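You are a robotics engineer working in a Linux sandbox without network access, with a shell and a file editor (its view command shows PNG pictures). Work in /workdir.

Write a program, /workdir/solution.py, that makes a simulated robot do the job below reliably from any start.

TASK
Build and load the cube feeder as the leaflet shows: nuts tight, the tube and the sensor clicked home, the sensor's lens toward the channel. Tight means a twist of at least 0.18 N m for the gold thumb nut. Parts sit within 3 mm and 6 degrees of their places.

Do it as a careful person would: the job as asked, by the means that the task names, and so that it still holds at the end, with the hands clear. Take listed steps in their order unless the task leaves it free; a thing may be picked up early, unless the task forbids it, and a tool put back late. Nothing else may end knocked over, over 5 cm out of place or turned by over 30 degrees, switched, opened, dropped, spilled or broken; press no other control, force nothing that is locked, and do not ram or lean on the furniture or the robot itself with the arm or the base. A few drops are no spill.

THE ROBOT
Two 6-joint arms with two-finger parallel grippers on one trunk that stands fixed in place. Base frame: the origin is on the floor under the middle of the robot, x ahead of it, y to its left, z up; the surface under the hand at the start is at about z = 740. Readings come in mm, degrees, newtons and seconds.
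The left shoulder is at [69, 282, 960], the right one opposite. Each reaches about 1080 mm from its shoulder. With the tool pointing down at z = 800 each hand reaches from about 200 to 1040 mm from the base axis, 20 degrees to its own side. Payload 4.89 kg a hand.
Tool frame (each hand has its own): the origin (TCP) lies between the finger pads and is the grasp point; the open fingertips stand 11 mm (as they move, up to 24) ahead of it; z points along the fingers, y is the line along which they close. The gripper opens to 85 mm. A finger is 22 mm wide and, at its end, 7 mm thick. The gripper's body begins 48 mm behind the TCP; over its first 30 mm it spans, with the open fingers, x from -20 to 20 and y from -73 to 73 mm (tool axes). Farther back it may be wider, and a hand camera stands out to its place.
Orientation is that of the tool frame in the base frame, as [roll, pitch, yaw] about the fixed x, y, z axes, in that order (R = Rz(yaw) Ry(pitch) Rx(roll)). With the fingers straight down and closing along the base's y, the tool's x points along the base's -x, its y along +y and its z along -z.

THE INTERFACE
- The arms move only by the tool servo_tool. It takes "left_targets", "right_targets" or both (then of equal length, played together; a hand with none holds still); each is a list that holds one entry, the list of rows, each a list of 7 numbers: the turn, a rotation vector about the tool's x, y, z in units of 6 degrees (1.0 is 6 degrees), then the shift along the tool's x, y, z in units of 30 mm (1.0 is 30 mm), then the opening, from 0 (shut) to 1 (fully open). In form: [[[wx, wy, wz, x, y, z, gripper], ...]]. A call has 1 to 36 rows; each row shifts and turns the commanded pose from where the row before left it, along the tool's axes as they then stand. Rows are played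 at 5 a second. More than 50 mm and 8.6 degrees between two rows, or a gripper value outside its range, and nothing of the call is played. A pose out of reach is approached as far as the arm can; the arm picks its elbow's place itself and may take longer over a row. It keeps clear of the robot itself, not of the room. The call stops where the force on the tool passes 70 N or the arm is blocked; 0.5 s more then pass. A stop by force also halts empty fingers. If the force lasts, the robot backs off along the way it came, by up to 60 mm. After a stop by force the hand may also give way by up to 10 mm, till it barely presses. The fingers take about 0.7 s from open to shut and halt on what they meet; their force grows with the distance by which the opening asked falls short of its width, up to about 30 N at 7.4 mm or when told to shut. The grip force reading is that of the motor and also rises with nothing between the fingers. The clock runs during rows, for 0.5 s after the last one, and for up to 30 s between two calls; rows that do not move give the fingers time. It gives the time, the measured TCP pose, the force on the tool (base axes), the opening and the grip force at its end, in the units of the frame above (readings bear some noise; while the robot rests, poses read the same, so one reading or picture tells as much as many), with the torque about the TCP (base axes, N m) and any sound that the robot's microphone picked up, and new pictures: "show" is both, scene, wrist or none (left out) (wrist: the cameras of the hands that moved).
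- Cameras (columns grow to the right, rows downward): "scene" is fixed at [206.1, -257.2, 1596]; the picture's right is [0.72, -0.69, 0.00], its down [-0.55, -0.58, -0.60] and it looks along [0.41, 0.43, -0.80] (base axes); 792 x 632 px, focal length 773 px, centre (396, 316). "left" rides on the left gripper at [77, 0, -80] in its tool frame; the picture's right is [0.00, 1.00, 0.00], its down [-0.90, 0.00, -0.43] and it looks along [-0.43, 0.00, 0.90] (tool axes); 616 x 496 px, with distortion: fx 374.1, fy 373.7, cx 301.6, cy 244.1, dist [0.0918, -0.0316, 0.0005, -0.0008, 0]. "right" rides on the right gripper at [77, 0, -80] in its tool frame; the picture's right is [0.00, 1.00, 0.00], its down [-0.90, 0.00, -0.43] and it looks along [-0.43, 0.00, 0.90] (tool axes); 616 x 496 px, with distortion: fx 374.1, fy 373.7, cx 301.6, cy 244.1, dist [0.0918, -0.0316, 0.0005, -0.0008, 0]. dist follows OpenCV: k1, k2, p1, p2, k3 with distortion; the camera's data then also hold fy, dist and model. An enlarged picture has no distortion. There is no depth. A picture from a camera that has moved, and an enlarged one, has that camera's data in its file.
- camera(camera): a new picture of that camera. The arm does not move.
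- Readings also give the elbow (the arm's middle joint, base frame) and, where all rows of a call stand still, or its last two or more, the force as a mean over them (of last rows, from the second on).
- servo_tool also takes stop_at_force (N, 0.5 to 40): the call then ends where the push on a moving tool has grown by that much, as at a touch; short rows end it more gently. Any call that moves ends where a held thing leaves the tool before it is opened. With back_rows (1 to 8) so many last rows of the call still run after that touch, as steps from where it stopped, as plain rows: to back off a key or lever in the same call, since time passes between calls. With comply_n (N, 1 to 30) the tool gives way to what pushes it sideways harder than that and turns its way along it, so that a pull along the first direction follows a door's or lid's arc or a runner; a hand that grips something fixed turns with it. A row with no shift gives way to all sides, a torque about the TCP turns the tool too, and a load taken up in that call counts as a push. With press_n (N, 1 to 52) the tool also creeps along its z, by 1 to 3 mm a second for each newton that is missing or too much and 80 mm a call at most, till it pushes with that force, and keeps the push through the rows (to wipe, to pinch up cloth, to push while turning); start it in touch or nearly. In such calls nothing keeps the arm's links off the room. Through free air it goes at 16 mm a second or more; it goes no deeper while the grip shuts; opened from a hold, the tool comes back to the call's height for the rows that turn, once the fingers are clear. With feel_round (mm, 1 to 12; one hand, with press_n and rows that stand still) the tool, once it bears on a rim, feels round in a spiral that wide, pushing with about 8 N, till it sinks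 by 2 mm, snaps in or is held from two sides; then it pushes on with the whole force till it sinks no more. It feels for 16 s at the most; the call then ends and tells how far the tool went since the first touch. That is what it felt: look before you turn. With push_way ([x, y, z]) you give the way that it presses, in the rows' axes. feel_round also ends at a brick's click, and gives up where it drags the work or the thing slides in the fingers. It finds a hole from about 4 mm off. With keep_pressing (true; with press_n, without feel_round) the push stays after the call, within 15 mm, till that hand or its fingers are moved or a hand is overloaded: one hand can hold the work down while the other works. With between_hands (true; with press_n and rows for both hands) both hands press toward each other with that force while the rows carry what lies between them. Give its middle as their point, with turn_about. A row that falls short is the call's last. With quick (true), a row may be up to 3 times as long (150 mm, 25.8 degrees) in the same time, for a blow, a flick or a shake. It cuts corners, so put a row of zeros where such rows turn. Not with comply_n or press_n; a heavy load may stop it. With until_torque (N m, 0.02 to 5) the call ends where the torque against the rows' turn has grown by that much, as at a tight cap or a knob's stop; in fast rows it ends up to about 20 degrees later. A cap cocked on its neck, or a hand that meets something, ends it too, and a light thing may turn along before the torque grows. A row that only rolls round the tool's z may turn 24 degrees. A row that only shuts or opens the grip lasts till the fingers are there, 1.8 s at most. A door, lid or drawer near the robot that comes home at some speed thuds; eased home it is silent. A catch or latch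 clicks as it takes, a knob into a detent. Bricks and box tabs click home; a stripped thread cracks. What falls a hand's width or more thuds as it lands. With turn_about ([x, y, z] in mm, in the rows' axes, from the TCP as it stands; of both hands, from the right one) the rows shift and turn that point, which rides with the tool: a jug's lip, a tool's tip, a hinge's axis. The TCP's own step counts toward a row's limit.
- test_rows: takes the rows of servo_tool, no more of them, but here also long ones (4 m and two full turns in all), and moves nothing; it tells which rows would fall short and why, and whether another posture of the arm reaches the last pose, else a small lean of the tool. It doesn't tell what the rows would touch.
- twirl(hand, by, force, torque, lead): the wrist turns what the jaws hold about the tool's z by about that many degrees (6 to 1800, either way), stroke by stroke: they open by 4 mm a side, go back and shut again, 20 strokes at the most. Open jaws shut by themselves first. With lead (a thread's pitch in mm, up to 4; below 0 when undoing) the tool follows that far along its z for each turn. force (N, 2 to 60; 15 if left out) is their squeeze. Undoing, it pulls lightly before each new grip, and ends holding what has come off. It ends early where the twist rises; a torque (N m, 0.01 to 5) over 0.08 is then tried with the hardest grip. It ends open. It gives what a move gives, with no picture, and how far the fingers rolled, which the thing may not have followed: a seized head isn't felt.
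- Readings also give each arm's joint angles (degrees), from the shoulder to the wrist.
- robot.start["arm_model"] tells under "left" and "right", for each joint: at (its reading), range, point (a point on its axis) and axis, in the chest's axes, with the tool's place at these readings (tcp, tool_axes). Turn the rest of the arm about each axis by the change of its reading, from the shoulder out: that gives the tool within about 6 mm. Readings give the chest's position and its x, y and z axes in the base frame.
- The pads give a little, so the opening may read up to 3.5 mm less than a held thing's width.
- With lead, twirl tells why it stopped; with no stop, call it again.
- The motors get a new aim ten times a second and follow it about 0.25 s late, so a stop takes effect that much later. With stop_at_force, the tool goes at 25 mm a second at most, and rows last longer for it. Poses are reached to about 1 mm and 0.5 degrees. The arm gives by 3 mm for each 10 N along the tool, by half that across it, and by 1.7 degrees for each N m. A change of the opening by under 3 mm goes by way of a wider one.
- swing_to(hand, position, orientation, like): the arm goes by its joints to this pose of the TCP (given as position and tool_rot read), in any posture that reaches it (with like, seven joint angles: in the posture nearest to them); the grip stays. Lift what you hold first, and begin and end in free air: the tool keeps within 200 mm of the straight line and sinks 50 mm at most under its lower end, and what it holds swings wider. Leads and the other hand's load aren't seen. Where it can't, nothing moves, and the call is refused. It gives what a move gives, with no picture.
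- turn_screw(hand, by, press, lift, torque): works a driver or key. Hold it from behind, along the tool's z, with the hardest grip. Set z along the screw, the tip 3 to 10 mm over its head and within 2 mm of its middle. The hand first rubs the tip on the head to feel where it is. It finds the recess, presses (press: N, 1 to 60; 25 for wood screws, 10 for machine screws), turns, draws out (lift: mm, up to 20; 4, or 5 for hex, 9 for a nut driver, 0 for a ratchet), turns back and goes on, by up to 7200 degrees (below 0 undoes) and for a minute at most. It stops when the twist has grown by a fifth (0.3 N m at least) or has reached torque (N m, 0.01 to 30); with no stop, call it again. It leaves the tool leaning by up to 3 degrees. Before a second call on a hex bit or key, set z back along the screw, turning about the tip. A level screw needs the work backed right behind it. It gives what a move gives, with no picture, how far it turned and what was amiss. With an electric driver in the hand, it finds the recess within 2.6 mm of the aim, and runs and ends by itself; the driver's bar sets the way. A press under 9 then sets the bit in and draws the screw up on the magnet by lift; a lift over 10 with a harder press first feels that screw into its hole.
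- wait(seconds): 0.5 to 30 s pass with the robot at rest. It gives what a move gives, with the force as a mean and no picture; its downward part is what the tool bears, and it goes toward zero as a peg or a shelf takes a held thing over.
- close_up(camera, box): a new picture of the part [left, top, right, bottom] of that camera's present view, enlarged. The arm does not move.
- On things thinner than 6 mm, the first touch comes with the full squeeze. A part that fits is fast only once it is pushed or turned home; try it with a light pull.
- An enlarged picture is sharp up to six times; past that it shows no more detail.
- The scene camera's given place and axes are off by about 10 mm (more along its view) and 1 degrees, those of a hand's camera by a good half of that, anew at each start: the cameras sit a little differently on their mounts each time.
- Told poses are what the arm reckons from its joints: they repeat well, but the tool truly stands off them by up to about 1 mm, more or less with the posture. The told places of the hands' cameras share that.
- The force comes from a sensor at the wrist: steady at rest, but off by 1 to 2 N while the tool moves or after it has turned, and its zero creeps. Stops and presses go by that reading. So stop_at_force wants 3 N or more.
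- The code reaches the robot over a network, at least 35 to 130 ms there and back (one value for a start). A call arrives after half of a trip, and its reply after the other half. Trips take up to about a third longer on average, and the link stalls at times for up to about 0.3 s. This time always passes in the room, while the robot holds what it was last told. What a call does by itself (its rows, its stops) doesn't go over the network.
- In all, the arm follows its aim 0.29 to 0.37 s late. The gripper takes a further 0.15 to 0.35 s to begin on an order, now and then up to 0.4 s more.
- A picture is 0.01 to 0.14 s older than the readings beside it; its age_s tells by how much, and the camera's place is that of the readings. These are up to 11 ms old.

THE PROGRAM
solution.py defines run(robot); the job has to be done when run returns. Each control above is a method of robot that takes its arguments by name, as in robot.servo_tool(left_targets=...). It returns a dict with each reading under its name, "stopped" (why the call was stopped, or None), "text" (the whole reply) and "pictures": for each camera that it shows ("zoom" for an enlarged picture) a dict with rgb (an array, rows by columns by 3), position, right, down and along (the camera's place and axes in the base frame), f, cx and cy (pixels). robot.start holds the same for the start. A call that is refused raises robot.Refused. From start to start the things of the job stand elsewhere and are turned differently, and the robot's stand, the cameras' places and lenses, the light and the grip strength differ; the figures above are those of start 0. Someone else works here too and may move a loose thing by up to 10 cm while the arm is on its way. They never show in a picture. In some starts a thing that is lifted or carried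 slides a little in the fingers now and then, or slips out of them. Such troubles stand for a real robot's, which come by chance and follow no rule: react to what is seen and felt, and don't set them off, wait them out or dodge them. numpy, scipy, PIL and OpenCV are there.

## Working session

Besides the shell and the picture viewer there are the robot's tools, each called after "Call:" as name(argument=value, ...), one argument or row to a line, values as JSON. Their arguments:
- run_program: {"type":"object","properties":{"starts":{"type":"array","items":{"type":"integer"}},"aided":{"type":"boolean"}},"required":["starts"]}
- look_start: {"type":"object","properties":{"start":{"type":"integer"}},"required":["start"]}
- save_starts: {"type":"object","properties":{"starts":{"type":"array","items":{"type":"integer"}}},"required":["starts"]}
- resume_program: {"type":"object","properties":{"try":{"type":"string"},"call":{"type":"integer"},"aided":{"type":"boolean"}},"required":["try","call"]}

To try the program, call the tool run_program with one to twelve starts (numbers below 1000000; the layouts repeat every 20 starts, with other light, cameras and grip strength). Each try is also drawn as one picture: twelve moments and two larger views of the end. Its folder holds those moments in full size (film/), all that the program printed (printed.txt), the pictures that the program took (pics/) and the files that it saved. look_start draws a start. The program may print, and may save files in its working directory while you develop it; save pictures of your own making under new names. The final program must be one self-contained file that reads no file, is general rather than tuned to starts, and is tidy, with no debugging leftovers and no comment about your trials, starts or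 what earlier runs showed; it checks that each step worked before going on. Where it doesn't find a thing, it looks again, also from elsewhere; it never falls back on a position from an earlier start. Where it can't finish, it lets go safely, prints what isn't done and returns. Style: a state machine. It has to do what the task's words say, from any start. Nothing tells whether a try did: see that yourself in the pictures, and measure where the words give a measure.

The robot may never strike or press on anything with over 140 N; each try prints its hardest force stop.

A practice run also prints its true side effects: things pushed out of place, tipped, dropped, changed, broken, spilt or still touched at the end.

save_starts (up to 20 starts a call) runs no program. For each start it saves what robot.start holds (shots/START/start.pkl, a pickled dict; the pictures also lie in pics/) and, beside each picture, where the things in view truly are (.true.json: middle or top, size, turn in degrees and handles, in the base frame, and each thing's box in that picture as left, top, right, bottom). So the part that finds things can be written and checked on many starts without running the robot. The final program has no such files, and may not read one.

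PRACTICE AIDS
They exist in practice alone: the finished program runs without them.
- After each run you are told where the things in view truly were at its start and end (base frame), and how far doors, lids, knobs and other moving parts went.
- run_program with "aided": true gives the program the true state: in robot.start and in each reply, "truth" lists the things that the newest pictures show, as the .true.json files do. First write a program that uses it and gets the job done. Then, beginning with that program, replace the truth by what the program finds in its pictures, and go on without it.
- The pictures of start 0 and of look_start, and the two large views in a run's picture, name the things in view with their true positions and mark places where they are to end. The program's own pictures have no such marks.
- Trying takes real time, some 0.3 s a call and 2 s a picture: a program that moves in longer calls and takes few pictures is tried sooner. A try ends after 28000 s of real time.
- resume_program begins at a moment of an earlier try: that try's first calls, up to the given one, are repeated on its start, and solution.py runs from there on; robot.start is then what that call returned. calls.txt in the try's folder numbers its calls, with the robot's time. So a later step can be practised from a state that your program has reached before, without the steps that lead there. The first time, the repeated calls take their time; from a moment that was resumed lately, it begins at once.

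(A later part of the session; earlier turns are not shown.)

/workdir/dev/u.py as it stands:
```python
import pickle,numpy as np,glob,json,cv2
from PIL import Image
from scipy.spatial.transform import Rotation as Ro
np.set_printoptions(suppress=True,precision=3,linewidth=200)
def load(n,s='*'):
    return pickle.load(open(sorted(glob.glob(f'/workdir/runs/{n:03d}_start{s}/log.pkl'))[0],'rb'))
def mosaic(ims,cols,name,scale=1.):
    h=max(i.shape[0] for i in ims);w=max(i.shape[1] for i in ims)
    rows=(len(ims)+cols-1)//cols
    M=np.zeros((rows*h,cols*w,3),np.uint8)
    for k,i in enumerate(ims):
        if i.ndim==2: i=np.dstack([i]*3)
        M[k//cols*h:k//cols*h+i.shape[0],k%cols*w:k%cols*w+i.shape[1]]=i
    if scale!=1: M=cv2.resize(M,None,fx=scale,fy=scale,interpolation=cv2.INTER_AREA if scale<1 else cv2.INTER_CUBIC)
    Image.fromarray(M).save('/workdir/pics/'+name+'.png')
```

```bash
cd /workdir && cat src/i_job.py; cat dev/tap.py dev/build.py dev/rl.py
```

```text
# ---------------------------------------------------------------- the job

LOOKOUT_HEIGHT = 1080.0
LOOKOUTS = [("left", 520, 250, 0), ("left", 760, 250, 0), ("right", 520, -130, 0), ("right", 760, -130, 0),
            ("right", 800, -330, 25), ("right", 620, -330, 0), ("right", 430, -260, 0), ("right", 430, 30, 0),
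            ("right", 660, 40, 0), ("left", 780, 60, 0), ("left", 820, 430, -25), ("left", 620, 450, 0),
            ("left", 430, 330, 0)]      # arm, x, y, yaw
CALIBRATION_VIEWS = [(0, 15), (-55, 15), (-85, -30), (0, -35), (85, -30), (55, 15),
                     (45, -15), (-40, -15), (0, -10), (45, -45), (-25, -45)]     # yaw, pitch
SEAT_HOVER = 14.0       # a part is looked at this far above the rim of its seat
TIGHT = 0.3             # N m
CLICK_FORCE = 20.0      # N
SETBACKS_ALLOWED = 10   # for each step


class State(Enum):
    FIND_FEEDER = auto()
    CALIBRATE = auto()
    SURVEY = auto()
    NEXT_STEP = auto()
    SEARCH = auto()
    PLAN = auto()
    APPROACH = auto()
    GRASP = auto()
    CARRY = auto()
    SET_DOWN = auto()
    ALIGN = auto()
    INSERT = auto()
    CLICK = auto()
    TIGHTEN = auto()
    RELEASE = auto()
    VERIFY = auto()
    RECOVER = auto()
    GIVE_UP = auto()
    FINISH = auto()
    DONE = auto()


class Job:
    """The state machine. Each state is the method of its name, which returns the next state."""

    def __init__(self, robot):
        self.robot = robot
        self.arms = {name: Arm(robot, name) for name in ("left", "right")}
        self.arm = self.arms["right"]   # the one at work
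        self.bench = None
        self.steps = list(STEPS)        # those still to do
        self.tries = Counter()          # within the present step
        self.part = None                # the thing being fetched
        self.plan_now = None
        self.held = None                # its pose in the tool's frame

    def run(self):
        state = State.FIND_FEEDER
        state = dev_resume(self, state)  #DEV
        while state is not State.DONE:
            dev_state(self, state)  #DEV
            try:
                state = getattr(self, state.name.lower())()
            except (Setback, self.robot.Refused) as setback:
                print(f"{state.name}: {setback}")
                state = self.after_setback(state)

    def after_setback(self, state):
        self.tries["setbacks"] += 1
        if state in (State.GIVE_UP, State.FINISH):
            return State.FINISH if state is State.GIVE_UP else State.DONE
        if self.bench is None or self.tries["setbacks"] > SETBACKS_ALLOWED:
            return State.GIVE_UP
        return state if state in (State.CALIBRATE, State.SURVEY) else State.RECOVER

    # helpers

    @property
    def step(self):
        return self.steps[0]

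    @property
    def base(self):
        return next(thing for thing in self.bench.things() if thing.kind is self.step.base)

    @property
    def seat(self):
        """The pose of the present step's seat."""
        return self.base.pose @ shift(*self.step.seat)

    @property
    def rim_height(self):
        return self.step.rim - self.step.seat[2]

    @property
    def height(self):
        """How far the held part is above its seat."""
        return (self.arm.pose @ self.held)[2, 3] - self.seat[2, 3]

    def seat_for(self, pose):
        """The seat, turned as the part's symmetry allows so as to be nearest to a pose."""
        twist, symmetry = heading(inverse(self.seat) @ pose), self.step.kind.symmetry
        return self.seat @ turn(z=twist if symmetry == ROUND else round(twist / symmetry) * symmetry)

    def over_seat(self, height):
        """The tool's pose that has the held part this far above its seat."""
        return shift(z=height) @ self.seat_for(self.arm.pose @ self.held) @ inverse(self.held)

    def use(self, arm):
        """Puts an arm to work and the other out of its way."""
        if arm is not self.arm:
            self.travel(self.arm.home)
            self.arm = arm

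    def travel(self, goal):
        arm = self.arm
        if self.bench is None:
            arm.move(goal)
        elif self.held is None:
            arm.move(*self.bench.route(arm, goal))
        else:
            arm.move(*self.bench.route(arm, goal, apply(self.held, self.part.kind.shape.table[::3, :3])), stride=35)

    def go_to_lookout(self, name, x, y, yaw):
        self.use(self.arms[name])
        self.arm.opening = FULL_OPENING
        self.travel(shift(x, y, LOOKOUT_HEIGHT) @ turn(z=yaw) @ POINTING_DOWN)

    def viewpoints(self, point, distance, angles):
        """Takes the hand in turn to those viewpoints on a point that are free and in reach."""
        for yaw, pitch in angles:
            pose = self.arm.viewpoint(point, distance, yaw, pitch)
            if self.arm.reaches(pose) and self.bench.room(apply(pose, gripper_points(FULL_OPENING))) > 20:
                self.arm.opening = FULL_OPENING
                self.travel(pose)
                yield pose

    def measure_base(self):
        """Locates the present step's base afresh, from where the hand is."""
        base = self.base
        view = self.arm.look().behind(self.bench.solids(base))
        if self.part is not None:
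            view = view.behind([self.part.solid])
        seen = refit(view, base.kind, base.pose, (2, 2, 1, 0, 0, 1))
        print("   base", show(seen), np.round(position(seen.pose) - position(base.pose), 2))  #DEV
        if seen.edges > 0.4 and distance_between(seen.pose, base.pose) < 4:
            base.pose = seen.pose

    def measure_held(self):
        """Finds how the part lies in the fingers."""
        arm, kind = self.arm, self.part.kind
        view = arm.look_closely(apply(arm.pose @ self.held, kind.shape.middle), kind.shape.radius + 12)
        seen = held_match(view, kind, arm.pose, self.held)
        print("   held", show(seen), np.round(position(inverse(arm.pose) @ seen.pose) - position(self.held), 2), np.round(rotation_vector(inverse(arm.pose) @ seen.pose @ inverse(self.held)), 1))  #DEV
        if seen.edges > 0.4:
            self.held = inverse(arm.pose) @ seen.pose
        self.part.pose = arm.pose @ self.held

    def let_go(self):
        """Opens the fingers a little and draws the hand back."""
        arm = self.arm
        if self.held is not None:
            self.part.pose, self.held = arm.pose @ self.held, None
        if arm.opening == 0:
            arm.set_jaws(arm.width + 12)
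        arm.move(arm.pose @ shift(z=-HOVER), stride=15)

    # states

    def find_feeder(self):
        views, sightings = [], []
        for count, lookout in enumerate(LOOKOUTS, 1):
            self.go_to_lookout(*lookout)
            view = self.arm.look()
            if not self.tries[self.arm]:
                self.arm.tint = view.tint = np.median(view.rgb[:view.size[1] // 2], axis=(0, 1))
            self.tries[self.arm] += 1
            views.append(view)
            sightings += [refit(view, FEEDER, identify(view, FEEDER, point, TABLE_HEIGHT).pose, ASKEW)
                          for point in patches(view, FEEDER, TABLE_HEIGHT)[:2]]
            best = max(sightings, key=lambda thing: thing.merit, default=None)
            if count >= 4 and best is not None and best.sure:
                feeder = Thing(FEEDER, shift(*best.pose[:2, 3], TABLE_HEIGHT) @ turn(z=heading(best.pose)))
                if leaflet := find_leaflet(views, feeder.pose):
                    self.bench = Bench(feeder, leaflet)
                    return State.CALIBRATE
        raise Setback("the feeder and its leaflet don't show")

    def calibrate(self):
        """Finds where each camera truly sits, from views of the feeder."""
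        feeder = self.bench.feeder
        for arm in sorted(self.arms.values(), key=lambda arm: arm is not self.arm):
            self.use(arm)
            sightings = []
            for _ in self.viewpoints(feeder.middle, 250 + 10 * self.tries["setbacks"], CALIBRATION_VIEWS):
                view = arm.look_closely(feeder.middle, 125)
                guesses = [feeder.pose @ shift(x) for x in (-14, 0, 14)]
                seen = best_match(view, FEEDER, guesses, span=22, spread=ASKEW)
                print("   cal", show(seen))  #DEV
                if seen.sure:
                    sightings.append((view.pose, seen.pose))
                if len(sightings) == 6:
                    break
            if len(sightings) < 4:
                raise Setback("the feeder shows in too few pictures")
            correction, pose, misfit = calibrated(sightings)
            print("   calibrated", arm.name, np.round(position(correction), 2), np.round(rotation_vector(correction), 2), np.round(position(pose), 2), heading(pose), misfit)  #DEV
            if misfit > 1.2:
                raise Setback("the pictures of the feeder disagree")
            arm.correction, feeder.pose = arm.correction @ correction, pose
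        return State.SURVEY

    def survey(self):
        views = []
        for lookout in LOOKOUTS:
            if len(views) >= 4 and not any(self.bench.lacks(step.kind) for step in self.steps):
                break
            self.go_to_lookout(*lookout)
            views.append(self.bench.scan(self.arm))
        self.bench.leaflet = find_leaflet(views[:4], self.bench.feeder.pose) or self.bench.leaflet
        return State.NEXT_STEP

    def next_step(self):
        self.tries.clear()
        self.part = None
        return State.SEARCH if self.steps else State.FINISH

    def search(self):
        """Makes sure of a loose part for this step: looks about where it was last, then all over the bench."""
        def lookouts():
            if self.part is not None:
                spot = (*self.part.middle[:2], self.bench.level)
                yield from self.viewpoints(spot, 340, [(0, 0), (70, 5), (-70, 5)])
            for lookout in sorted(LOOKOUTS, key=lambda lookout: lookout[0] != self.arm.name):
                yield self.go_to_lookout(*lookout)

        def at_hand():
            return [thing for thing in self.bench.loose if thing.kind is self.step.kind]

        if not at_hand():
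            for _ in lookouts():
                self.bench.scan(self.arm)
                if at_hand():
                    break
            else:
                print(f"SEARCH: the {self.step.kind.name} doesn't show anywhere")
                return State.GIVE_UP
        self.part = min(at_hand(), key=lambda thing: thing.pose[0, 3])
        return State.PLAN

    def plan(self):
        step = self.step
        seat = shift(z=self.rim_height - 8) @ self.seat if step.joint is Joint.DROPPED else self.seat
        pitches = (0,) if step.joint is Joint.SCREWED else (0, 15, -15, 30, -30)
        self.plan_now = self.bench.plan(self.arms.values(), self.part, seat, pitches)
        return State.APPROACH

    def approach(self):
        plan, part = self.plan_now, self.part
        self.use(plan.arm)
        self.arm.opening = plan.opening
        self.travel(part.pose @ plan.grip @ shift(z=-HOVER))
        before = list(self.bench.loose)
        self.bench.scan(self.arm)
        return State.GRASP if self.bench.loose == before else State.SEARCH

    def track_part(self):
        part = self.part
        view = self.arm.look_closely(part.middle, part.kind.shape.radius + 12).behind(self.bench.solids(part))
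        seen = best_match(view, part.kind, [part.pose], span=5)
        print("   track", show(seen), np.round(position(seen.pose) - position(part.pose), 2))  #DEV
        if not seen.sure:
            raise Setback(f"the {part.kind.name} is no longer where it was")
        part.pose = seen.pose

    def grasp(self):
        arm, plan, part = self.arm, self.plan_now, self.part
        self.track_part()
        arm.move(part.pose @ plan.grip @ shift(z=-0.7 * HOVER))
        if arm.feel_to(part.pose @ plan.grip, force=6, stride=5):
            raise Setback("the fingers met something")
        self.track_part()
        if distance_between(arm.pose, part.pose @ plan.grip) > 1.5:
            arm.move(part.pose @ plan.grip)
        arm.set_jaws(0)
        if abs(arm.width - part.kind.handle.width) > 4:
            raise Setback(f"the fingers shut to {arm.width:.1f} mm")
        self.bench.forget(part)
        self.held = inverse(arm.pose) @ part.pose
        self.held = shift(y=-apply(self.held, part.kind.handle.point)[1]) @ self.held
        self.measure_held()  #DEV
        arm.move(shift(z=25) @ arm.pose, stride=12)
        return State.CARRY

    def carry(self):
        plan = self.plan_now
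        self.measure_held()
        if not plan.to_seat:
            self.travel(shift(z=25) @ plan.target @ inverse(self.held))
            return State.SET_DOWN
        self.travel(shift(z=self.rim_height + SEAT_HOVER) @ self.seat_for(plan.target) @ inverse(self.held))
        return State.ALIGN

    def set_down(self):
        self.measure_held()
        target = self.plan_now.target @ inverse(self.held)
        self.arm.move(shift(z=8) @ target, stride=10)
        self.arm.feel_to(shift(z=-3) @ target, force=4, stride=1)
        self.let_go()
        self.bench.scan(self.arm)
        return State.SEARCH

    def align(self):
        self.measure_held()
        self.measure_base()
        self.arm.settle(self.over_seat(self.rim_height + 3))
        return State.INSERT

    def insert(self):
        arm, joint = self.arm, self.step.joint
        arm.heard_click = False
        depth, allowed = -1.0, 2.0
        if joint is Joint.DROPPED:
            fingers = apply(inverse(self.held), gripper_points(round(arm.width)))[:, 2].min()
            depth, allowed = self.rim_height - fingers + 1.5, self.rim_height - 5
        elif joint is Joint.SCREWED:
            allowed = 7.3
        arm.feel_to(self.over_seat(depth), stride=1.5)
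        print("   height", round(self.height, 2), np.round(position(inverse(self.seat) @ arm.pose @ self.held), 2))  #DEV
        if self.height > allowed and self.step.kind not in (PUSHER, BRIDGE):
            arm.press(12, feel_round=3)
            print("   height", round(self.height, 2), np.round(position(inverse(self.seat) @ arm.pose @ self.held), 2))  #DEV
        if self.height > allowed + 2 * (joint is Joint.CLICKED):
            raise Setback(f"the {self.part.kind.name} stopped {self.height:.1f} mm above its seat")
        return {Joint.CLICKED: State.CLICK, Joint.SCREWED: State.TIGHTEN}.get(joint, State.RELEASE)

    def click(self):
        arm = self.arm
        arm.press(CLICK_FORCE)
        print("   click", arm.heard_click, round(self.height, 2))  #DEV
        if not arm.heard_click:
            raise Setback(f"the {self.part.kind.name} didn't click")
        return State.RELEASE

    def tighten(self):
        arm = self.arm
        start, stud = arm.pose, shift(*self.seat[:2, 3], 0)
        arm.play([stud @ turn(z=-angle) @ inverse(stud) @ start for angle in range(0, 121, 8)])
        nut = self.seat_for(arm.pose @ self.held) @ shift(z=self.height)
        self.part.pose, self.held = self.seat, None
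        arm.set_jaws(arm.width + 8)
        arm.settle(shift(*position(nut)) @ grip_pose(NUT.handle, heading(arm.pose @ POINTING_DOWN), 0))
        for _ in range(4):
            stopped = arm.call("twirl", hand=arm.name, by=1800, lead=1, torque=TIGHT)
            if stopped:
                break
        if not stopped or "torque" not in stopped:
            raise Setback("the nut didn't come tight")
        return State.RELEASE

    def release(self):
        self.let_go()
        return State.VERIFY

    def verify(self):
        arm, kind = self.arm, self.step.kind
        self.part.pose = self.seat_for(self.part.pose)
        if self.step.joint is Joint.DROPPED:
            mouth = apply(self.seat, (0, 0, self.rim_height))
            next(self.viewpoints(mouth, 170, [(0, 15.4), (60, 15.4), (-60, 15.4)]), None)
        self.measure_base()
        seat = self.seat_for(self.part.pose)
        view = arm.look_closely(apply(seat, kind.shape.middle), kind.shape.radius + 12)
        view = view.behind([thing.solid for thing in self.bench.things() if thing.kind is not TUBE])
        seen = refit(view, kind, seat, (2, 2, 2, 2, 2, 2))
        print("   verify", show(seen), np.round(position(inverse(seat) @ seen.pose), 2), np.round(rotation_vector(inverse(seat) @ seen.pose), 1))  #DEV
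        if kind is BRIDGE:
            seat = refit(view, kind, seat).pose
        self.bench.fitted.append(Thing(kind, seat))
        print(f"done: {self.steps.pop(0).title}")
        return State.NEXT_STEP

    def recover(self):
        arm = self.arm
        if self.held is not None and arm.holds:
            arm.move(shift(z=12) @ arm.pose, stride=6)
            return State.CARRY
        self.bench.forget(self.part)
        self.let_go()
        return State.SEARCH

    def give_up(self):
        print("not done: " + "; ".join(step.title for step in self.steps))
        if self.held is not None and self.arm.holds:
            spot = moved_to(self.arm.pose @ self.held, self.bench.free_spot()) @ inverse(self.held)
            self.travel(shift(z=40) @ spot)
            self.arm.feel_to(shift(z=-5) @ spot)
            self.let_go()
        return State.FINISH

    def finish(self):
        self.arm.opening = FULL_OPENING
        self.travel(self.arm.home)
        return State.DONE


def run(robot):
    Job(robot).run()


# ================================================================ development harness
import pickle, time, base64, zlib
np.set_printoptions(suppress=True, linewidth=200)
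LOG = {"calls": [], "states": []}
RESUME = None
HOOK = None


def show(thing):
    return "%s %s yaw %.1f lean %.1f e%.2f c%.2f" % (thing.kind.name, np.round(thing.middle, 1), heading(thing.pose), lean(thing.pose), thing.edges, thing.colour)


KINDS = {k.name: k for k in LOOSE_KINDS + [FEEDER, LEAFLET]}


def freeze(job):
    ids = {}
    def enc(o):
        if isinstance(o, Kind): return ("K", o.name)
        if isinstance(o, Step): return ("S", STEPS.index(o))
        if isinstance(o, Arm): return ("A", o.name)
        if isinstance(o, State): return ("E", o.name)
        if isinstance(o, (Thing, Plan, Bench, Handle)):
            if id(o) not in ids:
                ids[id(o)] = None
                ids[id(o)] = (type(o).__name__, {k: enc(v) for k, v in vars(o).items()})
            return ("O", id(o))
        if isinstance(o, Counter): return ("C", [(enc(k), v) for k, v in o.items()])
        if isinstance(o, list): return ("L", [enc(v) for v in o])
        return ("V", copy.deepcopy(o))
    top = {k: enc(v) for k, v in vars(job).items() if k not in ("robot", "arms")}
    arms = {n: {k: copy.deepcopy(v) for k, v in vars(a).items() if k not in ("robot", "reply", "first_picture")} for n, a in job.arms.items()}
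    return top, arms, ids


def thaw(job, frozen):
    top, arms, ids = frozen
    made = {}
    def dec(e):
        t, v = e
        if t == "K": return KINDS[v]
        if t == "S": return STEPS[v]
        if t == "A": return job.arms[v]
        if t == "E": return State[v]
        if t == "C": return Counter({dec(k): n for k, n in v})
        if t == "L": return [dec(x) for x in v]
        if t == "O":
            if v not in made:
                made[v] = object.__new__(globals()[ids[v][0]])
                vars(made[v]).update({k: dec(x) for k, x in ids[v][1].items()})
            return made[v]
        return copy.deepcopy(v)
    for n, d in arms.items(): vars(job.arms[n]).update(d)
    vars(job).update({k: dec(v) for k, v in top.items()})


def dev_state(job, state):
    n = job.robot.count
    LOG["states"].append((n, state.name, freeze(job)))
    print("== %s @%d %s" % (state.name, n, job.steps[0].kind.name if job.steps else ""))


def dev_resume(job, state):
    if RESUME is None: return state
    thaw(job, RESUME["frozen"])
    return (HOOK(job) if HOOK else None) or State[RESUME["state"]]


def slim(reply):
    out = dict(reply)
    out["pictures"] = {k: {a: (b.shape if a == "rgb" else b) for a, b in p.items()} for k, p in (reply.get("pictures") or {}).items()}
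    return out


class Tap:
    def __init__(self, robot):
        self._robot, self.Refused, self.start, self.count = robot, robot.Refused, dict(robot.start), 0
        if RESUME:
            self.count = RESUME["count"]
            self.start = {**RESUME["start"], **RESUME["last"], **robot.start}
            self.start["pictures"] = {k: {**p, "rgb": np.zeros(p["rgb"], np.uint8)} for k, p in RESUME["start"]["pictures"].items()}
        LOG["start"] = slim(self.start)

    def __getattr__(self, name):
        def call(**arguments):
            reply = getattr(self._robot, name)(**arguments)
            self.count += 1
            LOG["calls"].append((self.count, name, arguments, slim(reply)))
            if "left_position" in reply:
                h = arguments.get("hand") or ("left" if "left_targets" in arguments else "right")
                rows = arguments.get(h + "_targets", [[]])[0]
                extra = [l for l in reply["text"].split("\n") if not l.startswith(("left_", "right_", "chest", "time_s"))]
                print("  #%d %s %s n%d %s t%.0f p%s r%s f%s tz%.2f w%.1f g%.0f %s" % (self.count, name[:5], h[0], len(rows), {k: v for k, v in arguments.items() if "targets" not in k and k not in ("push_way", "hand")} or "", reply["time_s"], reply[h + "_position"], reply[h + "_tool_rot"], reply[h + "_force"], reply[h + "_ft_torque"][2], reply[h + "_width"], reply[h + "_finger_force"], " | ".join(extra)))
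            return reply
        return call


_run = run


def run(robot):
    import io, contextlib, traceback
    text, t0 = io.StringIO(), time.time()
    tap = Tap(robot)
    try:
        with contextlib.redirect_stdout(text):
            _run(tap)
    except Exception:
        text.write(traceback.format_exc())
    finally:
        pickle.dump(LOG, open("log.pkl", "wb"))
        open("trace.txt", "w").write(text.getvalue())
    lines = text.getvalue().split("\n")
    print("done", sum(l.startswith("done") for l in lines), "real %.0f s" % (time.time() - t0))
    print("\n".join([l for l in lines if l and not l.startswith((" ", "==", "done", "leaflet"))][-12:]))
"""build.py [final] | [resume RUN CALL [hookfile]]"""
import sys,glob,pickle,base64,zlib
src=''.join(open(f).read() for f in sorted(glob.glob('/workdir/src/*.py')))
a=sys.argv[1:]
if a[:1]==['final']:
    src=''.join(l for l in src.splitlines(True) if '#DEV' not in l)
else:
    src+=open('/workdir/dev/tap.py').read()
    if a[:1]==['resume']:
        L=pickle.load(open(f'/workdir/runs/{a[1]}/log.pkl','rb')); n=int(a[2])
        _,st,fr=[s for s in L['states'] if s[0]==n][0]
        last=[c[3] for c in L['calls'] if c[0]<=n and 'left_position' in c[3]][-1]
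        last={k:v for k,v in last.items() if k not in('truth','pictures')}
        blob=base64.b64encode(zlib.compress(pickle.dumps(dict(count=n,state=st,frozen=fr,start=L['start'],last=last))))
        src+=f'\nRESUME=pickle.loads(zlib.decompress(base64.b64decode({blob!r})))\n'
        if len(a)>3: src+=open(a[3]).read()
        print('resume at',st)
open('/workdir/solution.py','w').write(src); compile(src,'solution.py','exec'); print(len(src.splitlines()),'lines')
from core import *
exec(open('/workdir/dev/tap.py').read())
class Run:
    def __init__(s,name):
        s.dir=glob.glob(f'/workdir/runs/{name}')[0]; s.L=pickle.load(open(s.dir+'/log.pkl','rb')); s.name=os.path.basename(s.dir)
        s.calls={c[0]:c for c in s.L['calls']}
    def job(s,n):
        """the job as of the last state entered before call n, with the readings before call n"""
        class R: Refused=KeyError
        R.start=dict(s.L['start']); R.start['pictures']={k:{**p,'rgb':np.zeros(p['rgb'],np.uint8)} for k,p in R.start['pictures'].items()}
        j=Job(R); st=[x for x in s.L['states'] if x[0]<n][-1]; thaw(j,st[2]); j.state=st[1]
        last=[c[3] for c in s.L['calls'] if c[0]<n and 'left_position' in c[3]]
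        for a in j.arms.values(): a.reply=last[-1] if last else R.start
        return j
    def picture(s,n):
        k,p=next(iter(s.calls[n][3]['pictures'].items()))
        f=glob.glob(f'{s.dir}/pics/{n:03d}_*.png')[0]
        return {**p,'rgb':np.array(Image.open(f))[...,:3]}
    def view(s,n):
        j=s.job(n); p=s.picture(n); a=j.arms[s.calls[n][2]['camera']]
        return j,a.view_of(p,told_pose(p))
    def pics(s,state=None):
        out=[]
        for n,c in s.calls.items():
            if c[1] in('camera','close_up'):
                st=[x for x in s.L['states'] if x[0]<n][-1]
                if state is None or st[1] in state.split(): out.append(n)
        return out
```

```bash
cd /workdir && head -40 runs/010_start0/calls.txt; wc -l runs/010_start0/calls.txt; ls runs/010_start0/pics/*.png | wc -l; python - <<'E'
import pickle
L=pickle.load(open('/workdir/runs/010_start0/log.pkl','rb'))
print([(c[0],c[1][:5]) for c in L['calls']][:100])
E
cat dev/core.py dev/t5.py
```

```text
1 2.5 s servo_tool
2 4.0 s servo_tool
3 4.0 s camera
4 7.4 s servo_tool
5 7.4 s camera
6 10.4 s servo_tool
7 13.0 s servo_tool
8 13.1 s camera
9 15.4 s servo_tool
10 15.4 s camera
11 20.6 s servo_tool
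12 20.8 s close_up
13 24.7 s servo_tool
14 24.7 s close_up
15 29.6 s servo_tool
16 29.7 s close_up
17 33.0 s servo_tool
18 33.0 s close_up
19 37.8 s servo_tool
20 37.8 s close_up
21 41.1 s servo_tool
22 41.2 s close_up
23 44.7 s servo_tool
24 44.8 s close_up
25 49.3 s servo_tool
26 49.3 s close_up
27 54.8 s servo_tool
28 58.5 s servo_tool
29 58.5 s close_up
30 62.0 s servo_tool
31 62.1 s close_up
32 65.3 s servo_tool
33 65.3 s close_up
34 70.0 s servo_tool
35 70.1 s close_up
36 74.9 s servo_tool
37 75.0 s close_up
38 78.4 s servo_tool
39 78.5 s close_up
40 82.6 s servo_tool
245 runs/010_start0/calls.txt
111
[(1, 'servo'), (2, 'servo'), (3, 'camer'), (4, 'servo'), (5, 'camer'), (6, 'servo'), (7, 'servo'), (8, 'camer'), (9, 'servo'), (10, 'camer'), (11, 'servo'), (12, 'close'), (13, 'servo'), (14, 'close'), (15, 'servo'), (16, 'close'), (17, 'servo'), (18, 'close'), (19, 'servo'), (20, 'close'), (21, 'servo'), (22, 'close'), (23, 'servo'), (24, 'close'), (25, 'servo'), (26, 'close'), (27, 'servo'), (28, 'servo'), (29, 'close'), (30, 'servo'), (31, 'close'), (32, 'servo'), (33, 'close'), (34, 'servo'), (35, 'close'), (36, 'servo'), (37, 'close'), (38, 'servo'), (39, 'close'), (40, 'servo'), (41, 'camer'), (42, 'close'), (43, 'close'), (44, 'close'), (45, 'close'), (46, 'close'), (47, 'close'), (48, 'close'), (49, 'close'), (50, 'close'), (51, 'servo'), (52, 'camer'), (53, 'close'), (54, 'servo'), (55, 'servo'), (56, 'camer'), (57, 'close'), (58, 'servo'), (59, 'camer'), (60, 'servo'), (61, 'servo'), (62, 'camer'), (63, 'close'), (64, 'servo'), (65, 'camer'), (66, 'close'), (67, 'servo'), (68, 'servo'), (69, 'close'), (70, 'servo'), (71, 'close'), (72, 'servo'), (73, 'close'), (74, 'servo'), (75, 'close'), (76, 'camer'), (77, 'servo'), (78, 'servo'), (79, 'servo'), (80, 'servo'),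 (81, 'servo'), (82, 'servo'), (83, 'servo'), (84, 'camer'), (85, 'close'), (86, 'servo'), (87, 'camer'), (88, 'close'), (89, 'servo'), (90, 'servo'), (91, 'close'), (92, 'servo'), (93, 'close'), (94, 'servo'), (95, 'close'), (96, 'servo'), (97, 'close'), (98, 'camer'), (99, 'servo'), (100, 'servo')]
from u import *
import os
for f in sorted(glob.glob('/workdir/src/*.py')):
    exec(compile(open(f).read(),f,'exec'))
def mkview(p,mount=np.eye(4),tint=None):
    told=shift(*p['position']); told[:3,:3]=Rotation.from_matrix(np.column_stack([p['right'],p['down'],p['along']])).as_matrix()
    rgb=np.asarray(p['rgb'],np.float32)
    if tint is None: tint=np.median(rgb[:300].reshape(-1,3),0)
    v=View(rgb,np.array([p['f'],p.get('fy') or p['f']]),np.array([p['cx'],p['cy']])-.5,None if p.get('dist') is None else np.array(p['dist'],float),told@mount,tint.astype(np.float32))
    v.told=told
    if 'tool' in p:
        t,R=p['tool']; T=shift(*t); T[:3,:3]=R; v.tool=T
        v=v.behind([(finger_shape(round(p['width'])),T)])
    return v
def draw(view,items,up=1,text=''):
    im=cv2.resize(np.clip(view.rgb,0,255).astype(np.uint8),None,fx=up,fy=up,interpolation=cv2.INTER_CUBIC)
    for shape,pose in items:
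        rows,px,n=view.edge_points(shape,inverse(view.pose)@pose)
        if not len(px): continue
        off,con=view.find_edges(px,n,2)
        for p,o,c in zip(px,off,con):
            q=((p+.5)*up-.5)
            cv2.circle(im,(int(q[0]*16),int(q[1]*16)),22,(0,255,0) if abs(o)<1.5 and c>EDGE_CONTRAST else (255,0,255),-1,cv2.LINE_AA,4)
    if text: cv2.putText(im,text,(3,20),0,.7,(255,255,0),2)
    return im
from rl import *
r=Run('010*'); ims=[]
for n in (88,91,93,97,105,131,134,136,140,152,75,201):
    j,v=r.view(n); k=j.step.kind
    pose=j.arm.pose@j.held if j.held is not None else j.seat_for(j.part.pose) if j.state=='VERIFY' else j.part.pose
    t=refit(v,k,pose,(2,2,2,2,2,2)); ims.append(draw(v,[t.solid],1,f'{n} {j.state} {t.edges:.2f} {v.scale_at(t.middle):.1f}'))
mosaic(ims,4,'a',.75)
```

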